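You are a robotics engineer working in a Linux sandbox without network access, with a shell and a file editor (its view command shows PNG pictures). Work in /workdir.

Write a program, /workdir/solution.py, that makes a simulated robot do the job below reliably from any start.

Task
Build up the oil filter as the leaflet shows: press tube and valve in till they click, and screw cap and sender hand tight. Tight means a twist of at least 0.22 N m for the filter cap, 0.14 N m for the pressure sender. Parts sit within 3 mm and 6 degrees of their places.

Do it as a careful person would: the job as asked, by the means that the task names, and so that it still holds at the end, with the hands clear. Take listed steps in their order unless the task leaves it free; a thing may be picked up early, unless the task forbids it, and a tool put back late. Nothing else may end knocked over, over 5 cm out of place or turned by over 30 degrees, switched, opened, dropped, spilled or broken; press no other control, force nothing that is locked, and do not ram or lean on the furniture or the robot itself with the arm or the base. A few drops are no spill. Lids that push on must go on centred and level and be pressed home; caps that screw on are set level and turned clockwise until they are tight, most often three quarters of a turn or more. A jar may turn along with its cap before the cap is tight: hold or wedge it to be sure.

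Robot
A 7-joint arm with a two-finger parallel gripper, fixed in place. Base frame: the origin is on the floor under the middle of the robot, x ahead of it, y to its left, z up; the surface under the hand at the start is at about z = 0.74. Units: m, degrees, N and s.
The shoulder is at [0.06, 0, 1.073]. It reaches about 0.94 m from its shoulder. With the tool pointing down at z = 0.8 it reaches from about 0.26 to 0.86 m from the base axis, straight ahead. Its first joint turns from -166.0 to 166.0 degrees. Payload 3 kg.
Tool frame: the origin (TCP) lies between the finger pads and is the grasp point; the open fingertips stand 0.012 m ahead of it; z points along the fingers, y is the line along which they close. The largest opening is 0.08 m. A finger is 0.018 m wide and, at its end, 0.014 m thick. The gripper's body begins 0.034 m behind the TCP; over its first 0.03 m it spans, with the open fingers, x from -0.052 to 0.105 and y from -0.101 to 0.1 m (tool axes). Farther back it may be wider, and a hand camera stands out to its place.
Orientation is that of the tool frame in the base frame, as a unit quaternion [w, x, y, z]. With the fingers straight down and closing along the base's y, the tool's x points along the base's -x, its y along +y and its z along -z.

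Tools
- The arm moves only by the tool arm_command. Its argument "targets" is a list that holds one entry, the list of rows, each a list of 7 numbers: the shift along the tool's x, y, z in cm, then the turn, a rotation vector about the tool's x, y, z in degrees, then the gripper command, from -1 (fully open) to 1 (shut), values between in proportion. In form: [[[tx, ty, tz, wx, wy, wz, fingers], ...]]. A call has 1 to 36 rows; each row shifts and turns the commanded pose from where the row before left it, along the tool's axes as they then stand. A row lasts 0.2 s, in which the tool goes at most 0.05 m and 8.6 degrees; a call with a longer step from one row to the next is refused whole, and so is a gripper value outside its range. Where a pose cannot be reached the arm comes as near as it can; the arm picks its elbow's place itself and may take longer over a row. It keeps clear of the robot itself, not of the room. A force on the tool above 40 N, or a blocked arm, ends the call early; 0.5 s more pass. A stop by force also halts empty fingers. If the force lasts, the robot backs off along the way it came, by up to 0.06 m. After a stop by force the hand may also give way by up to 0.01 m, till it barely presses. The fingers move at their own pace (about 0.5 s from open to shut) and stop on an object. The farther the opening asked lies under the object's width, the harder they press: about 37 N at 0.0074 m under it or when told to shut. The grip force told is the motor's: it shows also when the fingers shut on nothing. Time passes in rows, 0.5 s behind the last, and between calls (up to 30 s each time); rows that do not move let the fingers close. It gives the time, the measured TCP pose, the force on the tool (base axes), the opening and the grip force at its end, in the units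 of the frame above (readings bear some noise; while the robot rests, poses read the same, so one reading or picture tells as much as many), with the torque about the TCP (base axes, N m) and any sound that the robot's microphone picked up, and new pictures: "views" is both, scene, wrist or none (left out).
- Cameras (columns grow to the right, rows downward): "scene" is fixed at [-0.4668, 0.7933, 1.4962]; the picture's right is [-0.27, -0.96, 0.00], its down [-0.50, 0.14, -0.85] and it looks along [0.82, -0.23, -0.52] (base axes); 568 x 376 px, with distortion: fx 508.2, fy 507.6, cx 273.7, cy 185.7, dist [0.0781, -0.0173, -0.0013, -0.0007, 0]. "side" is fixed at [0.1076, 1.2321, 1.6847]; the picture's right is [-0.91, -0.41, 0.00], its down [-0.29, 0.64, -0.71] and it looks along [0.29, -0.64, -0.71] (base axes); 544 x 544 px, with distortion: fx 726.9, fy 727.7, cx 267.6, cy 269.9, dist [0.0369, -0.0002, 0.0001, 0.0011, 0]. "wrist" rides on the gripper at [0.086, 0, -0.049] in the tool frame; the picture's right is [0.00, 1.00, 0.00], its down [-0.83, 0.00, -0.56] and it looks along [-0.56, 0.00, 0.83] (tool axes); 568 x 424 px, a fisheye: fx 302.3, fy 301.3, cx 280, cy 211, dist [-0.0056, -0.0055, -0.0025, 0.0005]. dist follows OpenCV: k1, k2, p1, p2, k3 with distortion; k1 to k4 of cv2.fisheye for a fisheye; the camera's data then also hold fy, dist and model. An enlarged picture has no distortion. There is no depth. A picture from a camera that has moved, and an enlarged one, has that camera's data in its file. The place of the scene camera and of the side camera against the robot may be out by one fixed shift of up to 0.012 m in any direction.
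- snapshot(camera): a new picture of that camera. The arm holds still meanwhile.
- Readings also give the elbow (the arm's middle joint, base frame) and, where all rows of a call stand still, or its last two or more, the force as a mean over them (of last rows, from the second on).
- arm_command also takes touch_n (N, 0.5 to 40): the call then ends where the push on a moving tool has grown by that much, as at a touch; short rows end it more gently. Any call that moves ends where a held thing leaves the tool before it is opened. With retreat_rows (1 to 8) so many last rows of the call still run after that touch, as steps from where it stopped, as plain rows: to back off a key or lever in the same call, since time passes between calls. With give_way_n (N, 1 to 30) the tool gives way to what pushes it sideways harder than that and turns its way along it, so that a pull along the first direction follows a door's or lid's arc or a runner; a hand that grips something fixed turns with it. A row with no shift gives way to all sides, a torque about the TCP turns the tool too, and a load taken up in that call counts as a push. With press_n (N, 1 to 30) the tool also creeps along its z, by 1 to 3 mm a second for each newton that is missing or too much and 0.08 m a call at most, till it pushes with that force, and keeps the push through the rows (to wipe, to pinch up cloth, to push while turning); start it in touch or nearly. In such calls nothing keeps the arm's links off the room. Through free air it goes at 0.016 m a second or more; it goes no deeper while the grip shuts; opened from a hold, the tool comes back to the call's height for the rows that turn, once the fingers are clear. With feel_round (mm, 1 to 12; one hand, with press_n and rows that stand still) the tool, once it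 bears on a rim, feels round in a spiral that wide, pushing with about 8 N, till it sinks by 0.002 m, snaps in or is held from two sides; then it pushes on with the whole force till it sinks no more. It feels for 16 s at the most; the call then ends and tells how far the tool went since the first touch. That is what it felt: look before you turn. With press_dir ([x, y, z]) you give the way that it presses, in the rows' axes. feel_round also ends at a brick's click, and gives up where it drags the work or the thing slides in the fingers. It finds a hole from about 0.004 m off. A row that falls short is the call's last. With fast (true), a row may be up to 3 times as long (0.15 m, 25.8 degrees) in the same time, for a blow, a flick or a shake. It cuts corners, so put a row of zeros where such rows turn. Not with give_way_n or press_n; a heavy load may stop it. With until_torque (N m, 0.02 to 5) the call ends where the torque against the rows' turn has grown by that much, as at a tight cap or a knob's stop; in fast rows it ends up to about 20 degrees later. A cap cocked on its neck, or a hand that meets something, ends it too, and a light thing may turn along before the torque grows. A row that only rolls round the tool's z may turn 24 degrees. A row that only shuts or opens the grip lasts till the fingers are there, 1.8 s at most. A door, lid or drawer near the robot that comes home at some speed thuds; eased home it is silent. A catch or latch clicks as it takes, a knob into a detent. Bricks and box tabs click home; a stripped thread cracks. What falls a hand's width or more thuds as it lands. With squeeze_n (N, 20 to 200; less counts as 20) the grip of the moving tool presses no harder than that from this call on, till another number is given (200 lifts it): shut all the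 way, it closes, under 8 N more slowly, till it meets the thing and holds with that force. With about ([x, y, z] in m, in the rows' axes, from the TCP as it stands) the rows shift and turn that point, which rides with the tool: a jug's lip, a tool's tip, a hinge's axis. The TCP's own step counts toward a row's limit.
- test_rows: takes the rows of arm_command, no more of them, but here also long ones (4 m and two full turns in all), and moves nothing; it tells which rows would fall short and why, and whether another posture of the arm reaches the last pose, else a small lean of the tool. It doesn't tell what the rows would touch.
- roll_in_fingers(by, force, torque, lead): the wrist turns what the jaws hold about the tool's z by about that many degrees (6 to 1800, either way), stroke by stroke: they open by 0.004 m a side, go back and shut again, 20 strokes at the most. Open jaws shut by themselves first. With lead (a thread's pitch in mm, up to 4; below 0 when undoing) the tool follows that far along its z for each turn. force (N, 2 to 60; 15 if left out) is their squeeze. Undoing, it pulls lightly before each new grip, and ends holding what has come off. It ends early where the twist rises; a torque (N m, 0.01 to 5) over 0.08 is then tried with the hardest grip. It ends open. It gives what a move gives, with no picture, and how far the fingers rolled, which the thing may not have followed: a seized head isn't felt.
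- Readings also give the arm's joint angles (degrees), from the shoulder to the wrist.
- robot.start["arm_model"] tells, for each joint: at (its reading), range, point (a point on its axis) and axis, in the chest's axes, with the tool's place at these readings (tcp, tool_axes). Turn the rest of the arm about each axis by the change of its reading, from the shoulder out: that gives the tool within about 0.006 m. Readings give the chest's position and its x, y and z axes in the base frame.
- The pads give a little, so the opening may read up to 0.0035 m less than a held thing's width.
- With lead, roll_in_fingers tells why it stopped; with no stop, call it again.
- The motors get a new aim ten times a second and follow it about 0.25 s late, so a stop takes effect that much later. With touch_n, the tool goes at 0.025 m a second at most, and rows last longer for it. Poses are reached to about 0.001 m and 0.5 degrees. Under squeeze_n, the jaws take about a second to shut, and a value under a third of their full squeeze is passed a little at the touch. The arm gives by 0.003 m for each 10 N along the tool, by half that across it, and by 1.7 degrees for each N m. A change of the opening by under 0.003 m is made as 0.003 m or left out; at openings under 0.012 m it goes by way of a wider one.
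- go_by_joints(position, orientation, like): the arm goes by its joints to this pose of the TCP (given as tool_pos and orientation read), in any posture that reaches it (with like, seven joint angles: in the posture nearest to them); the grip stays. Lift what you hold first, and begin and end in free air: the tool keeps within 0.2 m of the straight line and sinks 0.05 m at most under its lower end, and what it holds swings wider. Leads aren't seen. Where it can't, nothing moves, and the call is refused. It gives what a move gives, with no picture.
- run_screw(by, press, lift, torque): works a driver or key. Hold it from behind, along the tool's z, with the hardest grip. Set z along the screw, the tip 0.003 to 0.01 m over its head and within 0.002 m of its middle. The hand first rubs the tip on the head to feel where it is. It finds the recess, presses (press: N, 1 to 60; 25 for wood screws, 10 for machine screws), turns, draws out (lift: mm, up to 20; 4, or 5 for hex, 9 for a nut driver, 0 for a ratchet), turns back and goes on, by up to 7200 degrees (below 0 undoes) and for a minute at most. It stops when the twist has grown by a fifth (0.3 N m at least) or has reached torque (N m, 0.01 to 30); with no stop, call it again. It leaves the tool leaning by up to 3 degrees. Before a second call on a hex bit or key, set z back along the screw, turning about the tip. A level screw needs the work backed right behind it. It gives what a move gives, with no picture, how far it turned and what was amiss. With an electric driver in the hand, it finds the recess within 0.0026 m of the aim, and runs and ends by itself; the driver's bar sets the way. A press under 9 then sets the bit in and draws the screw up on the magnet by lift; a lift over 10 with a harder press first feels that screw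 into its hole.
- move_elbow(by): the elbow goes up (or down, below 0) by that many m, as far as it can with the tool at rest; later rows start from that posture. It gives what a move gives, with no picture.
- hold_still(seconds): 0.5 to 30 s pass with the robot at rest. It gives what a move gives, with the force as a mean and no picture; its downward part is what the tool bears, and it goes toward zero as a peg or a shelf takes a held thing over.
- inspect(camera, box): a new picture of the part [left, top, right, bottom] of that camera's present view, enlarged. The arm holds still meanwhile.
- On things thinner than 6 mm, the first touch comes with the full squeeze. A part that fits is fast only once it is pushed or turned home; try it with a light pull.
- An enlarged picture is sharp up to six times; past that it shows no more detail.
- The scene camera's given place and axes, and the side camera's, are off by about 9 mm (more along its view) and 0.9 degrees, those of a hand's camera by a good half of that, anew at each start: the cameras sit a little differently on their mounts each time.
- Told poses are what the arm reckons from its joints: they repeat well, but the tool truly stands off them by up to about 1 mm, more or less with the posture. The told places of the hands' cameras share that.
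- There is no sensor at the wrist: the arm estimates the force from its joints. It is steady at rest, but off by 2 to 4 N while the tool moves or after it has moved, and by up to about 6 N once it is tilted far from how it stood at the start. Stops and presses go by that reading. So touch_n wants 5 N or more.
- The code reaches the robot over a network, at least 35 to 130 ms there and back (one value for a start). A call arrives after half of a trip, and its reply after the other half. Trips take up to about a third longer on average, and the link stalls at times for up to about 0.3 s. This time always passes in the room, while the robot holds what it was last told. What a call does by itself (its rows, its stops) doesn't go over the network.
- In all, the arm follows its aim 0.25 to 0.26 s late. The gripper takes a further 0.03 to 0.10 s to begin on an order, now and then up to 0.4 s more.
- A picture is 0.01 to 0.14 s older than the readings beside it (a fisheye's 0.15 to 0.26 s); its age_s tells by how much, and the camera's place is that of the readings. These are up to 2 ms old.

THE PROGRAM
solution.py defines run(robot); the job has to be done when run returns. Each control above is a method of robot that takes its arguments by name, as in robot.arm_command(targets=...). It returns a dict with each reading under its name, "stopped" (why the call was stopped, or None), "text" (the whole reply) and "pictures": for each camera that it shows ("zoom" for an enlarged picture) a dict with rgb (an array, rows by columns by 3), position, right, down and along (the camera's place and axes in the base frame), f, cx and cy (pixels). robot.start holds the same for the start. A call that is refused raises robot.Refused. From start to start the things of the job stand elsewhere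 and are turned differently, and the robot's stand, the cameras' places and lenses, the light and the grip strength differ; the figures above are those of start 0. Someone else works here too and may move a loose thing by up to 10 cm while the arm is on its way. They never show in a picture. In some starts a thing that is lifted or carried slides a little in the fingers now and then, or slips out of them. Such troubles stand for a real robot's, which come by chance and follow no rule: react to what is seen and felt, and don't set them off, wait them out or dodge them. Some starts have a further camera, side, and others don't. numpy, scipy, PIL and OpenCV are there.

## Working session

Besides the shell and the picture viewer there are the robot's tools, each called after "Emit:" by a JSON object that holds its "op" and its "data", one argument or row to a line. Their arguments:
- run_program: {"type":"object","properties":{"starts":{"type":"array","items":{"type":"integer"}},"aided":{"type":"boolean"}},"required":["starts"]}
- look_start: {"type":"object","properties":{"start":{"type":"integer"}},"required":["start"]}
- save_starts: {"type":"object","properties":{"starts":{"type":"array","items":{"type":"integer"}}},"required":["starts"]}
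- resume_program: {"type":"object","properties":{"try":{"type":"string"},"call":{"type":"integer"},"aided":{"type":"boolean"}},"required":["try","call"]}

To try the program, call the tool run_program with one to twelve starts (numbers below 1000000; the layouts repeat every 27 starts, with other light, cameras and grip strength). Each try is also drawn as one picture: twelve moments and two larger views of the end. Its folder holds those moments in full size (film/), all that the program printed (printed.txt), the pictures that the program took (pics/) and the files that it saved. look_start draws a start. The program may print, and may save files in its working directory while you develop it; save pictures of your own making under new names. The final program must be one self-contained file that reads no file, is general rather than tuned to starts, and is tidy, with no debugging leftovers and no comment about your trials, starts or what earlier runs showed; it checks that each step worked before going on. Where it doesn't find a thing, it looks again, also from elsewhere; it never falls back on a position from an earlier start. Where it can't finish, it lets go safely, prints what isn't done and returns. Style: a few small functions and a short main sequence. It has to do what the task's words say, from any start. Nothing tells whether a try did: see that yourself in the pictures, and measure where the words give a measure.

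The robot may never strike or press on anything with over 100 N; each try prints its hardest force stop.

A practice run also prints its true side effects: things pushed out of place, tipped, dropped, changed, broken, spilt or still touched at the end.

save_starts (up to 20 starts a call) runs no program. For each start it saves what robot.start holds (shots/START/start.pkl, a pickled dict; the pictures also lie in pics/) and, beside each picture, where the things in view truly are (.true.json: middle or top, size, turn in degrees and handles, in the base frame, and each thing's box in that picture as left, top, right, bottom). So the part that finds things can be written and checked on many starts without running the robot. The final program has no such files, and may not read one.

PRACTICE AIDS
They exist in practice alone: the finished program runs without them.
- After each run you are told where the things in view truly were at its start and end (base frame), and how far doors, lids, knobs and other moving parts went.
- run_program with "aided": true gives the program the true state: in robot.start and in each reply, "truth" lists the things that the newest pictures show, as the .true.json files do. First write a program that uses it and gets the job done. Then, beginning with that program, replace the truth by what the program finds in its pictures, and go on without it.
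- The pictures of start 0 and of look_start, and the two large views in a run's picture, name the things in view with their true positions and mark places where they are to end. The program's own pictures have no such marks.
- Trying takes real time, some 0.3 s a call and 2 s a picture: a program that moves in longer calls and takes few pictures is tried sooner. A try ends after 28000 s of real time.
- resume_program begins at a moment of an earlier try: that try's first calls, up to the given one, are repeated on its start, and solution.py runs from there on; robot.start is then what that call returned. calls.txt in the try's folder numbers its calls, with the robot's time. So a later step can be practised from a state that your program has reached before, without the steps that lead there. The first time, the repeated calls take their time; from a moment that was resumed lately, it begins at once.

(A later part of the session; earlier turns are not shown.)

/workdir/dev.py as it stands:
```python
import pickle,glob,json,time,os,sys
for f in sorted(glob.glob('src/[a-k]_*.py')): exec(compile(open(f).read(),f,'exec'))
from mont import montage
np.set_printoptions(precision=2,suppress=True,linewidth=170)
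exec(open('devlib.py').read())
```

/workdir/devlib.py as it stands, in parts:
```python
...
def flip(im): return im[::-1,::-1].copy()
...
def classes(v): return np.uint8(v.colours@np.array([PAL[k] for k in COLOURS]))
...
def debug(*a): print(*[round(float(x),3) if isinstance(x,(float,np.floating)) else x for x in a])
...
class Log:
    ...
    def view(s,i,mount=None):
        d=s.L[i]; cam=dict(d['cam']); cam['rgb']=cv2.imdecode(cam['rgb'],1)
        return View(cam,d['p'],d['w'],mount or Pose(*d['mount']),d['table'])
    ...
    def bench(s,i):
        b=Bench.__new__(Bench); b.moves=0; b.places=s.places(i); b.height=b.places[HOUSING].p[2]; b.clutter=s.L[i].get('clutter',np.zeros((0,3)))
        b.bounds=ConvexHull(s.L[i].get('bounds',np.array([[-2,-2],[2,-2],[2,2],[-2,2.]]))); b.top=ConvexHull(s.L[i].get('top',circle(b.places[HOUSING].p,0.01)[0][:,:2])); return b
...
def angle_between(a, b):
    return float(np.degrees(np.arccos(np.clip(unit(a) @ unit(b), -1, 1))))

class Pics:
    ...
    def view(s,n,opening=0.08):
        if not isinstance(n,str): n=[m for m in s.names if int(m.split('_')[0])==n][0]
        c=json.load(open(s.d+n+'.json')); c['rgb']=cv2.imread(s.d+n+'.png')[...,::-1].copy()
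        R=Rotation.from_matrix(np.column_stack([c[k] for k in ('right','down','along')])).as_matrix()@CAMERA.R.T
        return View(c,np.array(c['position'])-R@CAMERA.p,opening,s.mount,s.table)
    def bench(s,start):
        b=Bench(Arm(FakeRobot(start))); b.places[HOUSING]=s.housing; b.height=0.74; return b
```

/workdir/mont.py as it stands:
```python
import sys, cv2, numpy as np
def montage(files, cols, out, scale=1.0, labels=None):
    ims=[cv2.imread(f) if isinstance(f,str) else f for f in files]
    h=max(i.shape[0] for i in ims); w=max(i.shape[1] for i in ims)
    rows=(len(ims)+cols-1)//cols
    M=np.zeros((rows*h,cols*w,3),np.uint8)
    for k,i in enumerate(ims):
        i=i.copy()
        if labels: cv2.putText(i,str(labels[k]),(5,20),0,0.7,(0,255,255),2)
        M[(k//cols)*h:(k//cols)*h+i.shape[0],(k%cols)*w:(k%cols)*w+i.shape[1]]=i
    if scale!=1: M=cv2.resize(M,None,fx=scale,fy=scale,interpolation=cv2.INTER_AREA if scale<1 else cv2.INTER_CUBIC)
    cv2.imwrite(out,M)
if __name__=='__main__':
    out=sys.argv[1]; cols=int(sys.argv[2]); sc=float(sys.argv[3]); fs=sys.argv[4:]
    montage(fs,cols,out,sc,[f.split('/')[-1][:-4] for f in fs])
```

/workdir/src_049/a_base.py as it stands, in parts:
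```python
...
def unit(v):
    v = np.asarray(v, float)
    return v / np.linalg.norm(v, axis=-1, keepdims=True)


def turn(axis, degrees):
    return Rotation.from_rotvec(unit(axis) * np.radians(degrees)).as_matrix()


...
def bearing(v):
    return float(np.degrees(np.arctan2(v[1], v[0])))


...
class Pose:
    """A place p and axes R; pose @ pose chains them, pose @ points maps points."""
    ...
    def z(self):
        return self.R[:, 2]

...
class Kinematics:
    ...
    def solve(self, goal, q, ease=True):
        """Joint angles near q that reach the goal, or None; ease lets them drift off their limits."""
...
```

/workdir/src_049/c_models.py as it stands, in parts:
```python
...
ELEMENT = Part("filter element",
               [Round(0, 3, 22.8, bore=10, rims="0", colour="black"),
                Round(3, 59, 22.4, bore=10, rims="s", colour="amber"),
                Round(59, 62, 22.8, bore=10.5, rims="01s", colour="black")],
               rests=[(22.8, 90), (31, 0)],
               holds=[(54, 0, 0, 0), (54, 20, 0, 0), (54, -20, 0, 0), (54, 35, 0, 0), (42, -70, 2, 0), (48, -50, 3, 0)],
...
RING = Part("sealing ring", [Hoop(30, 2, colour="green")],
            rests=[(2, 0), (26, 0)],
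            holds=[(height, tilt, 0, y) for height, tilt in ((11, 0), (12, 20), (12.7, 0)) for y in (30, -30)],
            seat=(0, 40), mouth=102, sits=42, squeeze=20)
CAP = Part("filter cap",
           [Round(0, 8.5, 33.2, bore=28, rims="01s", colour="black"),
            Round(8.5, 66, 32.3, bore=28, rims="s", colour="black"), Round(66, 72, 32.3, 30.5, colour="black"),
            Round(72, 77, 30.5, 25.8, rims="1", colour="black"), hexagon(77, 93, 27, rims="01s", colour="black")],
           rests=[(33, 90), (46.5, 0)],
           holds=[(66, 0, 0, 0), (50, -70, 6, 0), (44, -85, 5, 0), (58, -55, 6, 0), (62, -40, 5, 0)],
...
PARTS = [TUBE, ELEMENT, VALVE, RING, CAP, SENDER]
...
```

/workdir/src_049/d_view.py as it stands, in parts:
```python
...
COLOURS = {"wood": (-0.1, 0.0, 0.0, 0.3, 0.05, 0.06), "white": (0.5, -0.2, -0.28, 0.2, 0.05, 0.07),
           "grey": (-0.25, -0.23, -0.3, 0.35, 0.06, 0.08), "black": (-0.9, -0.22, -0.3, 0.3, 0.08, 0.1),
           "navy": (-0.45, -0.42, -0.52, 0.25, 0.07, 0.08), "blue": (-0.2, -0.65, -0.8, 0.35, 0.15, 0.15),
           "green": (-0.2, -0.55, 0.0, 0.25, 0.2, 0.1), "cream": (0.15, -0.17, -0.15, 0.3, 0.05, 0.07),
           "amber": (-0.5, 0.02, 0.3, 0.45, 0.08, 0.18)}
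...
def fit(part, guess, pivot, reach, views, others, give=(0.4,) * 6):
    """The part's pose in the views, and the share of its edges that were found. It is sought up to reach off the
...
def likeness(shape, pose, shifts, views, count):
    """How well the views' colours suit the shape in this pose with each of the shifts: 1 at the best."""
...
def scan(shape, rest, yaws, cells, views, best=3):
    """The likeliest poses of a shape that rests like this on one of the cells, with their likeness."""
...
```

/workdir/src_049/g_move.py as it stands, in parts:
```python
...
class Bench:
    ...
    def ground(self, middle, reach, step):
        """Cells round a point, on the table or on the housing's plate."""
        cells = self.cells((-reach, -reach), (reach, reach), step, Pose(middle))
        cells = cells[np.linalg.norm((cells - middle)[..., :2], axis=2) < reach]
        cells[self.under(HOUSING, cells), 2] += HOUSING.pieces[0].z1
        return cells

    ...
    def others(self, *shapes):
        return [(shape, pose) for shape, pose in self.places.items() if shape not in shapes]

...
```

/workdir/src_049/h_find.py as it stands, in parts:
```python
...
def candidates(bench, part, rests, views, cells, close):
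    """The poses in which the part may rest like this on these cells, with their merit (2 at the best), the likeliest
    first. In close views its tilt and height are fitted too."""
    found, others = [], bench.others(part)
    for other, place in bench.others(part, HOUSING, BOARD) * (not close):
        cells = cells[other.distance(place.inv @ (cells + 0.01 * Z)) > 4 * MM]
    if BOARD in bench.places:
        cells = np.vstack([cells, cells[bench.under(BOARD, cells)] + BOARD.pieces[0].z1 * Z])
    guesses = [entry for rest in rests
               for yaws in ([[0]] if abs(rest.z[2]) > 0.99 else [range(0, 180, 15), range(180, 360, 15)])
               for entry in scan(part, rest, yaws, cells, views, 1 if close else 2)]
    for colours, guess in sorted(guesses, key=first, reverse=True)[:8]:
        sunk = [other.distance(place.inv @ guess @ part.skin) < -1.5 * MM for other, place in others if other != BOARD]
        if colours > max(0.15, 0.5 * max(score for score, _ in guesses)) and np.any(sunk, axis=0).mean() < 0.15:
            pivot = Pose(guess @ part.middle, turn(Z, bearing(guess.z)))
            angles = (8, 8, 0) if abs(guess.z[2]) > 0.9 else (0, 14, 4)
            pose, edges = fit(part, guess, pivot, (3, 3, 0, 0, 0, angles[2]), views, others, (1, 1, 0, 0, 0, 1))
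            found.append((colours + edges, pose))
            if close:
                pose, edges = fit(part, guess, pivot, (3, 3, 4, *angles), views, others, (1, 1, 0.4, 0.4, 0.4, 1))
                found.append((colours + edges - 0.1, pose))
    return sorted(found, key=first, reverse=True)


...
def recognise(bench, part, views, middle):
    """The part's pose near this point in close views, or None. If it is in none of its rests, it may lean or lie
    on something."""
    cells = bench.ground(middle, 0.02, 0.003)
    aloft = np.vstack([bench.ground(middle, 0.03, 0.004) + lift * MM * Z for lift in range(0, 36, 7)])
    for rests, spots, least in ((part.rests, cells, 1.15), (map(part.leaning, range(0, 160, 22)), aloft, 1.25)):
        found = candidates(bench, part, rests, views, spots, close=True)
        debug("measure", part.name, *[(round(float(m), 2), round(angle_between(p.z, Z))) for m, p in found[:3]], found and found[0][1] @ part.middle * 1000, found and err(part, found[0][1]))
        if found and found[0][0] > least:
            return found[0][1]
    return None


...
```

```bash
cd /workdir; for d in runs/04[12]_* runs/050_*; do echo "$(basename $d) $(grep '^board' $d/debug.txt | sed 's/board \[\([0-9.]*\),.*\] \(.*\)/\1@\2/' | cut -c1-11 | head -6| tr '\n' ' ') | $(grep -o 'measure filter cap ([0-9.]*, [0-9]*)' $d/debug.txt | sed 's/measure filter cap //' | head -8 | tr '\n' ' ')"; done; grep -n "filter cap" runs/050_start424/debug.txt | cut -c1-230 | tail -22
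```

```text
041_start12 0.86@66.843 0.88@66.827 0.88@66.854 0.87@66.831 0.88@66.817 0.88@66.731  | (1.6, 90) 
041_start14 0.88@41.899 0.92@41.723 0.93@41.784 0.9@41.647 0.91@41.794 0.91@41.617  | 
041_start18 0.91@49.79 0.91@49.738 0.91@49.791 0.92@49.739 0.9@49.646 0.94@49.619  | 
041_start19 0.92@14.214 0.92@14.25 0.92@14.264 0.91@14.285 0.92@13.785 0.93@13.612  | 
041_start25 0.9@59.695 0.88@59.846 0.91@59.843 0.93@59.631 0.93@59.808 0.96@59.837  | (1.63, 90) 
041_start32 0.85@44.208 0.88@44.232 0.93@44.099 0.91@44.084 0.92@44.156 0.93@44.077  | 
041_start33 0.81@49.054 0.81@48.606 0.82@48.962 0.85@49.11 0.9@48.729 0.9@48.642  | 
041_start35 0.94@29.677 0.91@29.466 0.9@29.755 0.89@29.137 0.9@29.329 0.86@29.549  | 
042_start13 0.87@25.714 0.86@25.816 0.89@26.064 0.84@26.059  | (1.33, 90) 
042_start15 0.82@67.131 0.78@67.191 0.83@67.129 0.82@66.929 0.82@66.754  | (1.41, 90) (1.43, 90) 
042_start28 0.9@22.724 0.9@22.808 0.89@22.704 0.92@22.691 0.89@22.653  | (1.49, 90) (1.41, 90) 
042_start34  | 
042_start41 0.9@41.767 0.91@41.85 0.88@41.868 0.88@41.938 0.86@41.969 0.84@41.762  | (1.52, 90) 
042_start45 0.89@49.312 0.9@49.468 0.83@49.406 0.9@49.46 0.87@49.499 0.87@49.385  | (1.36, 90) (1.45, 90) 
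042_start46 0.89@13.913 0.9@13.847 0.92@13.924 0.93@13.922 0.93@13.806 0.93@13.799  | (1.28, 90) (0.53, 98) (1.33, 90) (1.34, 90) 
042_start49 0.84@64.2 0.82@64.098 0.86@64.249 0.86@64.229 0.86@64.155 0.84@64.227  | (1.44, 90) 
042_start52 0.92@60.246 0.9@60.28 0.91@60.189 0.94@60.091 0.92@60.282 0.93@60.292  | (1.38, 90) (1.27, 90) 
042_start59 0.91@43.985 0.91@44.122 0.9@43.909 0.88@43.962 0.91@43.946 0.92@43.908  | (1.29, 90) 
042_start60 0.85@49.11 0.89@49.087 0.87@49.135 0.86@48.883 0.93@48.3 0.93@48.234  | 
042_start62 0.92@30.6 0.92@30.477 0.93@29.767 0.87@30.313 0.89@29.927  | 
050_start276 0.88@48.896 0.87@48.938 0.88@48.748 0.88@48.897 0.94@48.84 0.92@48.729  | (1.29, 90) (1.31, 90) 
050_start403 0.88@60.289 0.86@60.001 0.86@60.181 0.88@60.216 0.94@60.355 0.89@59.487  | (1.56, 90) (1.34, 90) (1.4, 90) 
050_start411 0.82@48.447 0.86@48.504 0.82@48.701 0.85@48.43 0.83@48.45 0.82@48.618  | 
050_start415 0.82@77.589 0.81@77.487 0.83@77.675 0.81@77.497 0.83@77.582 0.84@77.621  | (1.31, 90) (1.3, 89) (1.39, 90) (1.33, 90) (1.36, 90) (1.35, 90) (1.44, 90) (1.36, 90) 
050_start420 0.84@67.353 0.81@67.574 0.87@67.128 0.86@67.292 0.87@67.194  | (1.49, 90) (1.29, 90) 
050_start424 0.92@14.048 0.87@13.816 0.92@13.923 0.9@13.933 0.88@13.751 0.91@13.818  | (0.79, 90) (1.18, 90) (0.71, 90) (0.72, 132) (0.75, 90) (0.75, 66) (1.13, 90) (1.13, 88) 
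050_start425 0.91@-29.39 0.95@-29.48 0.93@-29.35 0.94@-29.24  | 
050_start430 0.9@60.13 0.9@60.124 0.9@60.205 0.93@60.143 0.96@60.527 0.97@60.234  | (1.46, 90) (1.33, 90) (1.09, 90) (1.12, 88) (1.27, 90) 
050_start438 0.85@48.831 0.86@49.12 0.86@49.02 0.84@48.753 0.88@48.679 0.9@48.686  | (1.56, 90) (1.34, 90) (1.21, 90) (1.39, 90) 
050_start446 0.89@41.935 0.92@41.951 0.92@41.723 0.93@41.996 0.91@41.836  | (1.46, 90) 
050_start453 0.84@52.15 0.88@52.16 0.9@52.156 0.88@52.175 0.87@52.126  | (1.38, 90) 
050_start459 0.89@47.354 0.95@47.257 0.96@47.541 0.95@47.476  | (1.4, 90) 
147:measure filter cap (1.18, 90) (1.11, 88) (0.83, 110) [350.59 512.86 774.36] 
148:  [pic 102 close_views]  [pic 103 close_views]measure filter cap (0.71, 90) (0.65, 90) (0.61, 0) [359.05 513.91 773.4 ] 
149:measure filter cap (0.72, 132) (0.68, 66) (0.68, 22) [349.85 507.28 781.55] 
150:  [pic 104 close_views]  [pic 105 close_views]measure filter cap (0.75, 90) (0.69, 90) (0.65, 90) [360.5  517.15 773.4 ] 
151:measure filter cap (0.75, 66) (0.74, 132) (0.74, 22) [359.85 524.4  789.64] 
152:  [pic 106 overview]  [pic 107 overview]  [pic 108 overview]  [pic 109 overview]  [pic 110 overview]  [pic 111 overview]  [pic 112 overview]survey filter cap (1.32, 90, array([352., 513., 773.])) (1.16, 90, array([ 50., 968., 
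154:  [pic 113 close_views]  [pic 114 close_views]measure filter cap (1.13, 90) (1.1, 90) (0.76, 90) [351.07 513.42 773.4 ] 
155:measure filter cap (1.13, 88) (1.13, 90) (0.78, 110) [351.52 511.51 775.2 ] 
156:  [pic 115 close_views]  [pic 116 close_views]measure filter cap (0.81, 90) (0.78, 90) (0.77, 0) [ 48.28 947.32 773.42] 
157:measure filter cap (0.93, 66) (0.91, 110) (0.91, 88) [ 34.27 939.55 789.64] 
158:  [pic 117 close_views]  [pic 118 close_views]measure filter cap (0.91, 90) (0.85, 90) (0.81, 88) [ 41.61 949.41 773.39] 
159:measure filter cap (0.94, 88) (0.91, 132) (0.85, 88) [ 37.22 939.7  789.2 ] 
160:TROUBLE the filter cap was not found None
161:  [pic 119 close_views]  [pic 120 close_views]seat filter cap 0.256 0.035 [-0.92 -1.71  2.77] 3.168  -96.402
162:===== filter cap set_in None t 3390.937
163:  [pic 121 overview]  [pic 122 overview]  [pic 123 overview]  [pic 124 overview]survey filter cap (1.38, 90, array([351., 513., 773.])) (1.06, 90, array([362., 524., 773.]))
165:  [pic 125 close_views]  [pic 126 close_views]measure filter cap (0.74, 90) (0.72, 0) (0.71, 90) [359.07 512.44 773.4 ] 
166:measure filter cap (1.13, 90) (1.08, 88) (0.8, 102) [350.96 512.79 774.49] 
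167:  [pic 127 close_views]  [pic 128 close_views]measure filter cap (1.19, 90) (1.11, 91) (0.72, 90) [350.57 512.75 773.38] 
176:  [pic 133 close_views]  [pic 134 close_views]seat filter cap 0.866 0.624 [-0.1  -0.55  8.76] 0.077  -67.065
177:===== filter cap screw [0.61 8.78] t 3584.511
218:  [pic 135 close_views]  [pic 136 close_views]seat filter cap 0.818 0.617 [-0.41 -0.27 -0.51] 0.489  -20.447
```

```bash
cd /workdir; cat > x2.py <<'E'
exec(open('dev.py').read())
L=Log('050_start424'); ims=[]
for i in (113,114,117):
    v=L.view(i); ims.append(flip(v.rgb[...,::-1]))
for i in (113,114,117):
    v=L.view(i); ims.append(flip(classes(v)))
montage(ims,3,'v/a.png',0.7)
E
python x2.py; grep -n "filter cap" runs/050_start430/debug.txt | cut -c1-200 | tail -9
```

```text
143:  [pic 97 overview]  [pic 98 overview]  [pic 99 overview]  [pic 100 overview]survey filter cap (1.43, 90, array([170., 618., 772.])) (1.04, 90, array([173., 630., 772.]))
157:===== filter cap set_in None t 2818.86
158:  [pic 110 overview]  [pic 111 overview]  [pic 112 overview]  [pic 113 overview]survey filter cap (1.4, 90, array([170., 618., 772.])) (1.07, 90, array([176., 636., 772.]))
160:  [pic 114 close_views]  [pic 115 close_views]measure filter cap (1.09, 90) (1.03, 90) (0.8, 90) [169.01 618.68 775.22] 
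161:measure filter cap (1.12, 88) (1.01, 92) (0.84, 110) [168.83 618.51 774.  ] 
162:  [pic 116 close_views]  [pic 117 close_views]measure filter cap (1.27, 90) (1.24, 90) (0.83, 90) [169.46 618.22 772.35] 
171:  [pic 122 close_views]  [pic 123 close_views]seat filter cap 0.821 0.629 [0.2  0.15 8.51] 0.02  -24.806
172:===== filter cap screw [0.25 8.52] t 3044.705
184:  [pic 124 close_views]  [pic 125 close_views]seat filter cap 0.879 0.611 [ 0.09  0.4  -0.54] 0.515  -23.632
```

View /workdir/v/a.png

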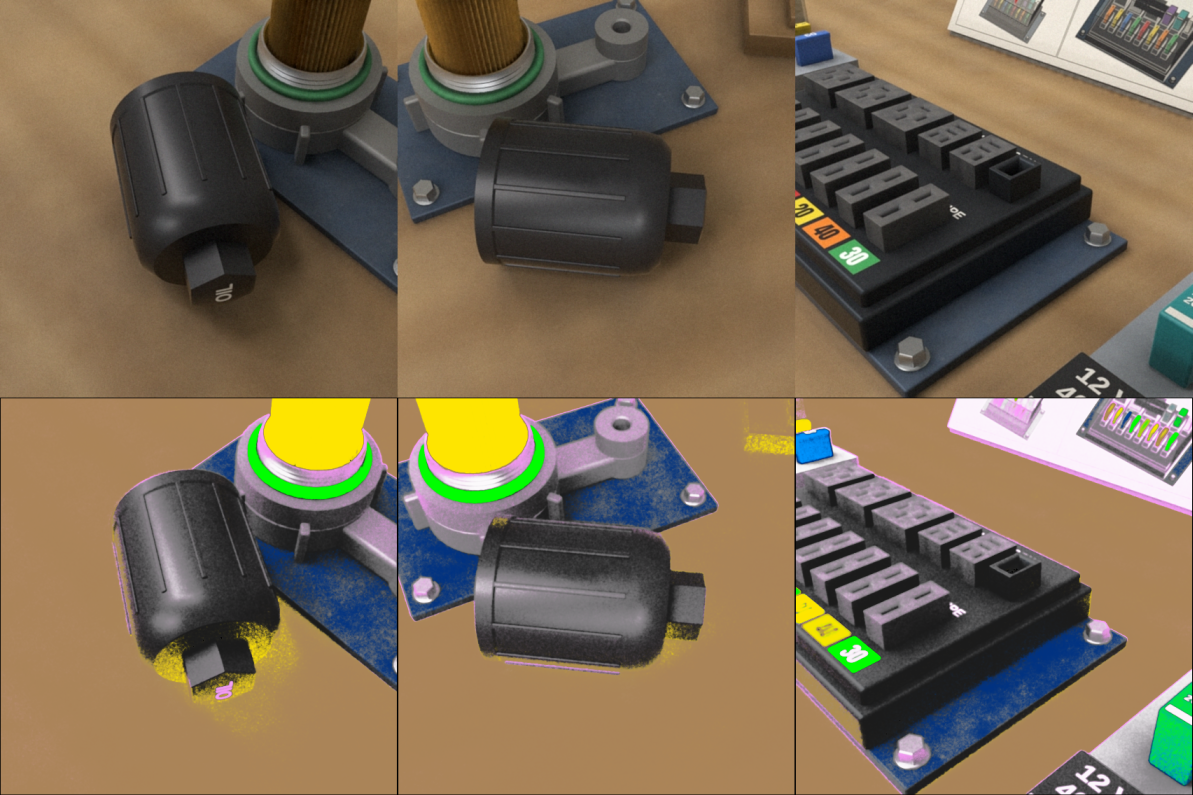

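```bash
cd /workdir; cat > x3.py <<'E'
exec(open('dev.py').read())
import re
def samples(name):
    for d in sorted(glob.glob('runs/04[12]_start*')+glob.glob('runs/05*_start*')):
        if not os.path.exists(d+'/log.pkl'): continue
        pics=[];done=set();L=None
        for l in open(d+'/debug.txt'):
            pics+= [int(x) for x in re.findall(r'\[pic (\d+) close_views',l)]
            if 'measure '+name in l and pics[-1] not in done:
                done.add(pics[-1]); L=L or Log(d); yield d[5:],L,pics[-2:]
def target(V):
    A=np.zeros((3,3));b=np.zeros(3)
    for v in V:
        h,w=v.rgb.shape[:2]; r=v.camera.R@unit([(w/2-v.lens['cx'])/v.lens['f'],(h/2-v.lens['cy'])/v.lens['f'],1]); M=np.eye(3)-np.outer(r,r); A+=M;b+=M@v.camera.p
    return np.linalg.solve(A,b)
if __name__=='__main__':
  for n,(run,L,idx) in enumerate(samples('filter cap')):
    if n%2!=int(sys.argv[1]): continue
    out=[]
    for mean,spread in ((-0.9,0.3),(-0.75,0.3),(-0.7,0.35)):
        COLOURS['black']=(mean,-0.22,-0.3,spread,0.08,0.1)
        V=[L.view(i) for i in idx]; b=L.bench(idx[0]); t=target(V)
        f=candidates(b,CAP,CAP.rests,V,b.ground(t,0.02,0.003),True)
        out.append('%.2f(%.2f)@%s'%(f[0][0],likeness(CAP,f[0][1],np.zeros((1,3)),V,250)[0],(f[0][1]@CAP.middle*1e3).round()[:2]) if f else '-')
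    print(run,idx,*out,flush=True)
E
(python x3.py 0 > /tmp/x3a.txt &  python x3.py 1 > /tmp/x3b.txt; wait); sort /tmp/x3a.txt /tmp/x3b.txt
```

```text
041_start12 [69, 70] 1.59(0.67)@[306. 646.] 1.60(0.68)@[306. 646.] 1.58(0.66)@[306. 646.]
041_start25 [11, 12] 1.62(0.70)@[462. 693.] 1.61(0.69)@[462. 693.] 1.59(0.67)@[462. 693.]
042_start13 [55, 56] 1.30(0.49)@[673. 189.] 1.36(0.54)@[673. 189.] 1.35(0.53)@[673. 189.]
042_start15 [10, 11] 1.32(0.56)@[599. 604.] 1.35(0.59)@[599. 604.] 1.34(0.58)@[599. 604.]
042_start15 [61, 62] 1.41(0.57)@[200. 504.] 1.46(0.61)@[200. 504.] 1.44(0.59)@[200. 504.]
042_start28 [10, 11] 1.49(0.62)@[597. 497.] 1.51(0.64)@[597. 497.] 1.49(0.62)@[597. 497.]
042_start28 [61, 62] 1.42(0.54)@[240. 535.] 1.46(0.58)@[240. 535.] 1.44(0.57)@[240. 535.]
042_start41 [77, 78] 1.48(0.68)@[273. 755.] 1.48(0.68)@[273. 755.] 1.44(0.66)@[273. 755.]
042_start45 [72, 73] 1.37(0.64)@[331. 422.] 1.39(0.65)@[331. 422.] 1.37(0.64)@[331. 422.]
042_start45 [80, 81] 1.45(0.61)@[285. 468.] 1.47(0.63)@[285. 468.] 1.45(0.61)@[285. 468.]
042_start46 [118, 119] 1.34(0.48)@[465. 385.] 1.39(0.53)@[465. 385.] 1.39(0.52)@[465. 385.]
042_start46 [51, 52] 1.28(0.38)@[350. 513.] 1.31(0.42)@[350. 513.] 1.30(0.41)@[350. 513.]
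042_start46 [85, 86] 0.45(0.16)@[680. 669.] 0.49(0.19)@[664. 683.] 0.52(0.21)@[680. 668.]
042_start46 [87, 88] 1.30(0.49)@[267. 417.] 1.34(0.54)@[267. 417.] 1.33(0.53)@[267. 417.]
042_start49 [71, 72] 1.46(0.57)@[227. 396.] 1.48(0.59)@[227. 396.] 1.47(0.58)@[227. 396.]
042_start52 [10, 11] 1.39(0.51)@[461. 694.] 1.44(0.56)@[461. 694.] 1.43(0.55)@[461. 694.]
042_start52 [117, 118] 1.26(0.43)@[442. 778.] 1.33(0.49)@[442. 778.] 1.33(0.49)@[442. 778.]
042_start59 [69, 70] 1.31(0.43)@[455. 579.] 1.39(0.52)@[455. 579.] 1.39(0.52)@[455. 579.]
050_start276 [113, 114] 1.30(0.37)@[381. 751.] 1.38(0.45)@[381. 751.] 1.38(0.45)@[381. 751.]
050_start276 [75, 76] 1.29(0.43)@[381. 750.] 1.36(0.50)@[381. 750.] 1.35(0.50)@[381. 750.]
050_start403 [114, 115] 1.40(0.53)@[164. 620.] 1.43(0.57)@[164. 620.] 1.42(0.55)@[164. 620.]
050_start403 [13, 14] 1.56(0.64)@[460. 693.] 1.57(0.65)@[460. 693.] 1.55(0.64)@[460. 693.]
050_start403 [28, 29] 1.35(0.52)@[461. 781.] 1.36(0.55)@[461. 781.] 1.35(0.53)@[461. 781.]
050_start415 [13, 14] 1.31(0.55)@[457. 714.] 1.35(0.59)@[457. 714.] 1.34(0.59)@[457. 714.]
050_start415 [147, 148] 1.29(0.59)@[310. 664.] 1.32(0.62)@[310. 664.] 1.30(0.60)@[310. 664.]
050_start415 [24, 25] 1.30(0.57)@[457. 713.] 1.33(0.61)@[457. 713.] 1.32(0.60)@[457. 713.]
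050_start415 [35, 36] 1.39(0.59)@[458. 714.] 1.41(0.62)@[458. 714.] 1.42(0.61)@[457. 714.]
050_start415 [46, 47] 1.34(0.58)@[559. 693.] 1.36(0.61)@[559. 693.] 1.36(0.60)@[559. 693.]
050_start415 [54, 55] 1.35(0.51)@[507. 752.] 1.38(0.54)@[507. 752.] 1.39(0.55)@[507. 752.]
050_start415 [62, 63] 1.37(0.55)@[480. 750.] 1.39(0.58)@[480. 750.] 1.39(0.58)@[480. 750.]
050_start415 [70, 71] 1.43(0.59)@[455. 749.] 1.45(0.61)@[455. 749.] 1.44(0.60)@[455. 749.]
050_start415 [78, 79] 1.40(0.55)@[438. 726.] 1.43(0.58)@[438. 726.] 1.43(0.58)@[438. 726.]
050_start420 [13, 14] 1.46(0.64)@[599. 603.] 1.47(0.65)@[599. 603.] 1.46(0.63)@[599. 603.]
050_start420 [69, 70] 1.24(0.58)@[200. 505.] 1.27(0.60)@[200. 505.] 1.25(0.58)@[200. 505.]
050_start424 [100, 101] 1.23(0.41)@[351. 513.] 1.26(0.43)@[351. 513.] 1.25(0.42)@[351. 513.]
050_start424 [102, 103] 1.22(0.34)@[351. 513.] 1.25(0.38)@[351. 513.] 1.24(0.38)@[351. 513.]
050_start424 [104, 105] 0.77(0.36)@[360. 517.] 1.28(0.40)@[351. 513.] 1.27(0.40)@[351. 513.]
050_start424 [113, 114] 1.15(0.39)@[351. 513.] 1.18(0.42)@[351. 513.] 1.17(0.41)@[351. 513.]
050_start424 [115, 116] 0.86(0.39)@[ 51. 970.] 0.87(0.40)@[ 29. 944.] 0.80(0.37)@[ 31. 943.]
050_start424 [117, 118] 0.83(0.31)@[ 49. 954.] 0.82(0.36)@[ 33. 948.] 0.78(0.37)@[ 35. 942.]
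050_start424 [125, 126] 0.74(0.35)@[358. 513.] 0.75(0.36)@[358. 513.] 0.74(0.34)@[358. 513.]
050_start424 [127, 128] 1.18(0.39)@[351. 513.] 1.21(0.41)@[351. 513.] 1.20(0.41)@[351. 513.]
050_start430 [114, 115] 1.05(0.48)@[169. 620.] 1.14(0.52)@[169. 619.] 1.13(0.51)@[169. 619.]
050_start430 [116, 117] 1.31(0.45)@[170. 618.] 1.36(0.50)@[170. 618.] 1.35(0.49)@[170. 618.]
050_start430 [13, 14] 1.46(0.56)@[461. 695.] 1.50(0.60)@[461. 695.] 1.48(0.58)@[461. 695.]
050_start430 [28, 29] 1.33(0.45)@[476. 767.] 1.32(0.49)@[477. 767.] 1.32(0.48)@[477. 767.]
050_start438 [131, 132] 1.57(0.63)@[384. 750.] 1.58(0.65)@[384. 750.] 1.56(0.63)@[384. 750.]
050_start438 [140, 141] 1.34(0.53)@[379. 836.] 1.35(0.55)@[379. 836.] 1.35(0.55)@[379. 836.]
050_start438 [142, 143] 1.20(0.48)@[380. 836.] 1.23(0.51)@[380. 836.] 1.22(0.51)@[380. 836.]
050_start438 [149, 150] 1.39(0.58)@[170. 557.] 1.40(0.59)@[170. 557.] 1.39(0.58)@[170. 557.]
050_start446 [82, 83] 1.46(0.68)@[273. 755.] 1.47(0.68)@[273. 755.] 1.44(0.66)@[273. 755.]
050_start453 [69, 70] 1.38(0.55)@[365. 718.] 1.41(0.59)@[365. 718.] 1.40(0.58)@[365. 718.]
050_start459 [60, 61] 1.40(0.52)@[365. 675.] 1.44(0.56)@[365. 675.] 1.43(0.55)@[365. 675.]
```

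```bash
cd /workdir; grep -H -o "measure [a-z ]* (\(0\.9[0-9]*\|1\.[01][0-9]*\|1\.2[0-4]*\), .*" runs/04[12]*/debug.txt runs/050*/debug.txt | grep -v "cap" | cut -c6-170; echo; grep -h -o "spot [0-9.]*" runs/04[12]*/debug.txt runs/050*/debug.txt | sort | head -20 | tr '\n' ' '
```

```text
042_start46/debug.txt:measure bypass valve (0.9, 90) (0.76, 35) (0.74, 35) [650.34 495.61 754.61] ERR [484.3 -61.4   3.6] tilt 89.8/90
042_start46/debug.txt:measure bypass valve (0.97, 90) (0.92, 50) (0.74, 90) [651.71 486.5  751.39] ERR [485.7 -70.5   0.4] tilt 90.0/90
042_start60/debug.txt:measure centre tube (1.22, 94) (1.05, 85) [482.63 622.83 752.98] ERR [-0.4 -0.2 -0. ] tilt 94.3/96
050_start424/debug.txt:measure bypass valve (0.95, 50) (0.85, 90) (0.82, 46) [643.32 485.47 765.8 ] 

spot 0.305 spot 0.349 spot 0.372 spot 0.383 spot 0.39 spot 0.416 spot 0.419 spot 0.422 spot 0.438 spot 0.441 spot 0.442 spot 0.449 spot 0.45 spot 0.458 spot 0.459 spot 0.461 spot 0.461 spot 0.462 spot 0.463 spot 0.464 
```

```bash
cd /workdir; cp -r src src_050; python - <<'E'
import re
def sub(f,a,b,n=1):
    s=open('src/'+f).read(); assert s.count(a)==n,(f,a,s.count(a)); open('src/'+f,'w').write(s.replace(a,b))
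# C: reach and threshold
sub('h_find.py','''            angles = (8, 8, 0) if abs(guess.z[2]) > 0.9 else (0, 14, 4)
            pose, edges = fit(part, guess, pivot, (3, 3, 0, 0, 0, angles[2]), views, others, (1, 1, 0, 0, 0, 1))
''','''            angles, far = (8, 8, 0) if abs(guess.z[2]) > 0.9 else (0, 14, 4), 8 if part is CAP else 3
            pose, edges = fit(part, guess, pivot, (far, far, 0, 0, 0, angles[2]), views, others, (1, 1, 0, 0, 0, 1))
''')
sub('h_find.py','''    for rests, spots, least in ((part.rests, cells, 1.15), (map(part.leaning, range(0, 160, 22)), aloft, 1.25)):
''','''    tilts = range(0, 90 if part in (ELEMENT, RING) else 160, 22)
    for rests, spots, least in ((part.rests, cells, 1.1), (map(part.leaning, tilts), aloft, 1.25)):
''')
E
cat > x4.py <<'E'
exec(open('x3.py').read().split("if __name__")[0])
for n,(run,L,idx) in enumerate(samples('filter cap')):
    if run[-3:] not in ('424','430','420') or n%2!=int(sys.argv[1]): continue
    V=[L.view(i) for i in idx]; b=L.bench(idx[0]); t=target(V); t0=time.time()
    f=candidates(b,CAP,CAP.rests,V,b.ground(t,0.02,0.003),True)
    print(run,idx,'%.2f@%s'%(f[0][0],(f[0][1]@CAP.middle*1e3).round()[:2]),round(time.time()-t0,1),flush=True)
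E
(python x4.py 0 > /tmp/x3a.txt &  python x4.py 1 > /tmp/x3b.txt; wait); sort /tmp/x3a.txt /tmp/x3b.txt
```

```text
050_start420 [13, 14] 1.46@[599. 603.] 5.0
050_start420 [69, 70] 1.25@[200. 505.] 4.4
050_start424 [100, 101] 1.23@[351. 513.] 6.6
050_start424 [102, 103] 1.22@[351. 513.] 6.1
050_start424 [104, 105] 0.77@[360. 517.] 6.6
050_start424 [113, 114] 1.15@[351. 513.] 6.5
050_start424 [115, 116] 0.86@[ 51. 970.] 4.1
050_start424 [117, 118] 0.83@[ 49. 954.] 4.3
050_start424 [125, 126] 0.74@[358. 513.] 7.0
050_start424 [127, 128] 1.18@[351. 513.] 5.5
050_start430 [114, 115] 1.05@[169. 620.] 4.9
050_start430 [116, 117] 1.27@[170. 618.] 4.4
050_start430 [13, 14] 1.46@[461. 695.] 6.3
050_start430 [28, 29] 1.33@[476. 767.] 4.0
```

```bash
cd /workdir; cat > x5.py <<'E'
exec(open('x3.py').read().split("if __name__")[0])
L=Log('050_start424')
for idx in ([127,128],[125,126],[104,105]):
    V=[L.view(i) for i in idx]; b=L.bench(idx[0]); t=target(V)
    for yaws in (range(0,180,15),range(180,360,15)):
        s,g=scan(CAP,CAP.rests[0],yaws,b.ground(t,0.02,0.003),V,1)[0]
        pivot = Pose(g @ CAP.middle, turn(Z, bearing(g.z)))
        print(idx,round(s,2),(g@CAP.middle*1e3).round(),round(bearing(g.z)),end=' ')
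        for r in ((3,3,0,0,0,4),(8,8,0,0,0,4),(8,8,0,0,0,12),(12,12,0,0,0,16)):
            t0=time.time(); p,e=fit(CAP,g,pivot,r,V,b.others(CAP),(1,1,0,0,0,1)); print('|',round(e,2),(p@CAP.middle*1e3).round()[:2],round(bearing(p.z)),round(time.time()-t0,1),end='')
        print()
E
python x5.py
```

```text
[127, 128] 0.37 [365. 526. 773.] 56 | 0.33 [368. 525.] 58 0.8| 0.33 [368. 525.] 58 0.7| 0.33 [368. 525.] 58 0.8| 0.33 [368. 525.] 58 0.8
[127, 128] 0.42 [351. 515. 773.] -75 | 0.76 [351. 513.] -76 0.8| 0.76 [351. 513.] -76 0.7| 0.76 [351. 513.] -76 0.7| 0.76 [351. 513.] -76 0.7
[125, 126] 0.36 [364. 527. 773.] 56 | 0.33 [367. 525.] 58 0.8| 0.33 [367. 525.] 58 0.8| 0.33 [367. 525.] 58 0.8| 0.33 [367. 525.] 58 0.8
[125, 126] 0.36 [359. 515. 773.] -116 | 0.38 [358. 513.] -116 0.8| 0.38 [358. 513.] -116 0.8| 0.38 [358. 513.] -116 0.8| 0.38 [358. 513.] -116 0.9
[104, 105] 0.37 [367. 526. 773.] 56 | 0.32 [367. 526.] 56 0.6| 0.32 [367. 526.] 56 0.7| 0.32 [367. 526.] 56 1.0| 0.32 [367. 526.] 56 0.9
[104, 105] 0.39 [358. 516. 773.] -128 | 0.38 [360. 517.] -128 0.8| 0.38 [360. 517.] -128 0.8| 0.38 [360. 517.] -128 0.9| 0.38 [360. 517.] -128 0.9
```

```bash
cd /workdir; cat > ed.py <<'E'
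def sub(f,a,b,n=1):
    s=open('src/'+f).read(); assert s.count(a)==n,(f,a,s.count(a)); open('src/'+f,'w').write(s.replace(a,b))
E
python - <<'E'
exec(open('ed.py').read())
sub('h_find.py','''            angles, far = (8, 8, 0) if abs(guess.z[2]) > 0.9 else (0, 14, 4), 8 if part is CAP else 3
            pose, edges = fit(part, guess, pivot, (far, far, 0, 0, 0, angles[2]), views, others, (1, 1, 0, 0, 0, 1))
''','''            angles = (8, 8, 0) if abs(guess.z[2]) > 0.9 else (0, 14, 4)
            pose, edges = fit(part, guess, pivot, (3, 3, 0, 0, 0, angles[2]), views, others, (1, 1, 0, 0, 0, 1))
''')
sub('h_find.py','''    guesses = [entry for rest in rests
               for yaws in ([[0]] if abs(rest.z[2]) > 0.99 else [range(0, 180, 15), range(180, 360, 15)])
''','''    sectors = np.arange(0, 360, 15).reshape(4 if close else 2, -1)
    guesses = [entry for rest in rests for yaws in ([[0]] if abs(rest.z[2]) > 0.99 else sectors)
''')
E
cat > x4.py <<'E'
exec(open('x3.py').read().split("if __name__")[0])
old={}; exec(open('src_050/h_find.py').read().split('def candidates')[1].split('def place_board')[0].join(['def candidates_old','']))
n=0
for part in PARTS:
  for run,L,idx in samples(part.name):
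    if not run.startswith('050') or (part is not CAP and run[-3:] not in ('424','430','420','403','425')): continue
    n+=1
    if n%2!=int(sys.argv[1]): continue
    V=[L.view(i) for i in idx]; b=L.bench(idx[0]); t=target(V); R=[]
    for c in (candidates_old,candidates):
        t0=time.time(); f=c(b,part,part.rests,V,b.ground(t,0.02,0.003),True); R.append((f[0] if f else (0,Pose()),time.time()-t0))
    (m0,p0),(m1,p1)=R[0][0],R[1][0]
    print(part.name,run,idx,'%.2f -> %.2f  d %.1f a %.0f  t %.0f %.0f'%(m0,m1,np.linalg.norm(p0@part.middle-p1@part.middle)*1e3,angle_between(p0.z,p1.z),R[0][1],R[1][1]),flush=True)
E
(timeout 570 python x4.py 0 > /tmp/x3a.txt &  timeout 570 python x4.py 1 > /tmp/x3b.txt; wait); sort /tmp/x3a.txt /tmp/x3b.txt | awk '{print}' | cut -c1-90
```

```text
bypass valve 050_start403 [17, 18] 1.69 -> 1.69  d 0.0 a 0  t 5 5
bypass valve 050_start403 [89, 90] 1.58 -> 1.58  d 0.0 a 0  t 4 5
bypass valve 050_start420 [44, 45] 1.59 -> 1.59  d 0.0 a 0  t 4 5
bypass valve 050_start424 [15, 16] 1.66 -> 1.66  d 0.0 a 0  t 5 6
bypass valve 050_start424 [26, 27] 0.92 -> 0.92  d 0.0 a 0  t 4 5
bypass valve 050_start424 [28, 29] 1.47 -> 1.47  d 0.0 a 0  t 4 4
bypass valve 050_start424 [75, 76] 1.53 -> 1.53  d 0.0 a 0  t 4 4
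bypass valve 050_start425 [35, 36] 1.70 -> 1.70  d 0.0 a 0  t 4 5
bypass valve 050_start430 [17, 18] 1.53 -> 1.53  d 0.0 a 0  t 4 5
bypass valve 050_start430 [89, 90] 1.56 -> 1.56  d 0.0 a 0  t 4 5
centre tube 050_start403 [11, 12] 1.57 -> 1.57  d 0.0 a 0  t 2 3
centre tube 050_start403 [26, 27] 1.59 -> 1.59  d 0.0 a 0  t 2 2
centre tube 050_start403 [37, 38] 1.60 -> 1.60  d 0.0 a 0  t 2 2
centre tube 050_start403 [41, 42] 1.56 -> 1.56  d 0.0 a 0  t 2 2
centre tube 050_start403 [48, 49] 1.35 -> 1.35  d 0.0 a 0  t 2 2
centre tube 050_start403 [56, 57] 1.45 -> 1.45  d 0.0 a 0  t 2 2
centre tube 050_start403 [65, 66] 1.43 -> 1.43  d 0.0 a 0  t 2 2
centre tube 050_start420 [11, 12] 1.46 -> 1.46  d 0.0 a 0  t 2 2
centre tube 050_start420 [20, 21] 1.60 -> 1.60  d 0.0 a 0  t 2 2
centre tube 050_start424 [11, 12] 1.47 -> 1.47  d 0.0 a 0  t 2 2
centre tube 050_start424 [22, 23] 1.50 -> 1.50  d 0.0 a 0  t 2 2
centre tube 050_start424 [34, 35] 1.56 -> 1.56  d 0.0 a 0  t 2 2
centre tube 050_start424 [42, 43] 1.40 -> 1.40  d 0.0 a 0  t 2 2
centre tube 050_start424 [51, 52] 1.49 -> 1.49  d 0.0 a 0  t 2 2
centre tube 050_start425 [11, 12] 1.59 -> 1.59  d 0.0 a 0  t 2 2
centre tube 050_start430 [11, 12] 1.44 -> 1.44  d 0.0 a 0  t 2 2
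centre tube 050_start430 [26, 27] 1.45 -> 1.45  d 0.0 a 0  t 2 2
centre tube 050_start430 [37, 38] 1.45 -> 1.45  d 0.0 a 0  t 2 3
centre tube 050_start430 [41, 42] 1.56 -> 1.56  d 0.0 a 0  t 2 2
centre tube 050_start430 [48, 49] 1.32 -> 1.32  d 0.0 a 0  t 2 1
centre tube 050_start430 [56, 57] 1.33 -> 1.33  d 0.0 a 0  t 2 2
centre tube 050_start430 [65, 66] 1.39 -> 1.39  d 0.0 a 0  t 1 2
filter cap 050_start276 [113, 114] 1.30 -> 1.30  d 0.0 a 0  t 5 7
filter cap 050_start276 [75, 76] 1.29 -> 1.29  d 0.0 a 0  t 5 7
filter cap 050_start403 [114, 115] 1.40 -> 1.40  d 0.0 a 0  t 4 6
filter cap 050_start403 [13, 14] 1.56 -> 1.56  d 0.0 a 0  t 7 10
filter cap 050_start403 [28, 29] 1.35 -> 1.35  d 0.0 a 0  t 5 7
filter cap 050_start415 [13, 14] 1.31 -> 1.31  d 0.0 a 0  t 5 7
filter cap 050_start415 [147, 148] 1.29 -> 1.29  d 0.0 a 0  t 4 6
filter cap 050_start415 [24, 25] 1.30 -> 1.29  d 0.0 a 0  t 5 7
filter cap 050_start415 [35, 36] 1.39 -> 1.40  d 0.0 a 0  t 5 7
filter cap 050_start415 [46, 47] 1.34 -> 1.34  d 0.0 a 0  t 5 8
filter cap 050_start415 [54, 55] 1.35 -> 1.35  d 0.0 a 0  t 5 6
filter cap 050_start415 [62, 63] 1.37 -> 1.37  d 0.0 a 0  t 3 6
filter cap 050_start415 [70, 71] 1.43 -> 1.43  d 0.0 a 0  t 5 6
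filter cap 050_start415 [78, 79] 1.40 -> 1.40  d 0.0 a 0  t 5 6
filter cap 050_start420 [13, 14] 1.46 -> 1.47  d 0.4 a 0  t 4 5
filter cap 050_start420 [69, 70] 1.24 -> 1.24  d 0.0 a 0  t 4 7
filter cap 050_start424 [100, 101] 1.23 -> 1.23  d 0.0 a 0  t 7 10
filter cap 050_start424 [102, 103] 1.22 -> 1.22  d 0.0 a 0  t 7 9
filter cap 050_start424 [104, 105] 0.77 -> 1.26  d 10.1 a 52  t 6 9
filter cap 050_start424 [113, 114] 1.15 -> 1.15  d 0.0 a 0  t 6 10
filter cap 050_start424 [115, 116] 0.86 -> 0.89  d 34.0 a 156  t 5 4
filter cap 050_start424 [117, 118] 0.83 -> 0.83  d 19.4 a 102  t 4 6
filter cap 050_start424 [125, 126] 0.74 -> 1.16  d 6.6 a 39  t 4 6
filter cap 050_start424 [127, 128] 1.18 -> 1.18  d 0.0 a 0  t 6 9
filter cap 050_start430 [114, 115] 1.05 -> 1.05  d 0.0 a 0  t 3 6
filter cap 050_start430 [116, 117] 1.31 -> 1.31  d 0.0 a 0  t 4 5
filter cap 050_start430 [13, 14] 1.46 -> 1.46  d 0.0 a 0  t 4 6
filter cap 050_start430 [28, 29] 1.33 -> 1.34  d 0.0 a 0  t 4 6
filter cap 050_start438 [131, 132] 1.57 -> 1.57  d 0.0 a 0  t 4 6
filter cap 050_start438 [140, 141] 1.34 -> 1.34  d 0.0 a 0  t 3 4
filter cap 050_start438 [142, 143] 1.20 -> 1.20  d 0.0 a 0  t 3 6
filter cap 050_start438 [149, 150] 1.39 -> 1.39  d 0.0 a 0  t 3 4
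filter cap 050_start446 [82, 83] 1.46 -> 1.46  d 0.0 a 0  t 4 6
filter cap 050_start453 [69, 70] 1.38 -> 1.38  d 0.0 a 0  t 5 7
filter cap 050_start459 [60, 61] 1.40 -> 1.40  d 0.0 a 0  t 4 7
filter element 050_start403 [77, 78] 1.50 -> 1.50  d 0.0 a 0  t 2 2
filter element 050_start420 [32, 33] 1.58 -> 1.58  d 0.0 a 0  t 2 1
filter element 050_start424 [63, 64] 1.72 -> 1.72  d 0.0 a 0  t 2 3
filter element 050_start425 [23, 24] 1.73 -> 1.73  d 0.0 a 0  t 1 1
filter element 050_start430 [77, 78] 1.62 -> 1.62  d 0.0 a 0  t 2 2
pressure sender 050_start403 [128, 129] 1.74 -> 1.74  d 0.0 a 0  t 4 5
pressure sender 050_start403 [15, 16] 1.75 -> 1.75  d 0.0 a 0  t 3 6
pressure sender 050_start403 [30, 31] 1.73 -> 1.73  d 0.0 a 0  t 5 8
pressure sender 050_start403 [39, 40] 1.75 -> 1.75  d 0.0 a 0  t 7 7
pressure sender 050_start403 [50, 51] 1.70 -> 1.70  d 0.0 a 0  t 7 8
pressure sender 050_start403 [58, 59] 1.72 -> 1.72  d 0.0 a 0  t 4 7
pressure sender 050_start420 [83, 84] 1.59 -> 1.59  d 0.0 a 0  t 4 5
pressure sender 050_start424 [13, 14] 1.72 -> 1.72  d 0.0 a 0  t 4 8
pressure sender 050_start424 [141, 142] 1.59 -> 1.59  d 0.0 a 0  t 4 5
pressure sender 050_start424 [24, 25] 1.72 -> 1.72  d 0.0 a 0  t 4 7
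pressure sender 050_start424 [36, 37] 1.59 -> 1.59  d 0.0 a 0  t 4 7
pressure sender 050_start424 [44, 45] 1.54 -> 1.54  d 0.0 a 0  t 5 7
pressure sender 050_start430 [130, 131] 1.60 -> 1.60  d 0.0 a 0  t 3 5
pressure sender 050_start430 [15, 16] 1.76 -> 1.76  d 0.0 a 0  t 6 7
pressure sender 050_start430 [30, 31] 1.69 -> 1.69  d 0.0 a 0  t 3 6
pressure sender 050_start430 [39, 40] 1.78 -> 1.78  d 0.0 a 0  t 4 5
pressure sender 050_start430 [50, 51] 1.73 -> 1.73  d 0.0 a 0  t 3 6
pressure sender 050_start430 [58, 59] 1.78 -> 1.78  d 0.0 a 0  t 4 8
sealing ring 050_start403 [101, 102] 1.86 -> 1.86  d 0.0 a 0  t 1 1
sealing ring 050_start420 [56, 57] 1.83 -> 1.83  d 0.0 a 0  t 1 1
sealing ring 050_start424 [87, 88] 1.73 -> 1.73  d 0.0 a 0  t 1 1
sealing ring 050_start425 [47, 48] 1.87 -> 1.87  d 0.0 a 0  t 1 1
sealing ring 050_start430 [101, 102] 1.85 -> 1.85  d 0.0 a 0  t 1 1
```

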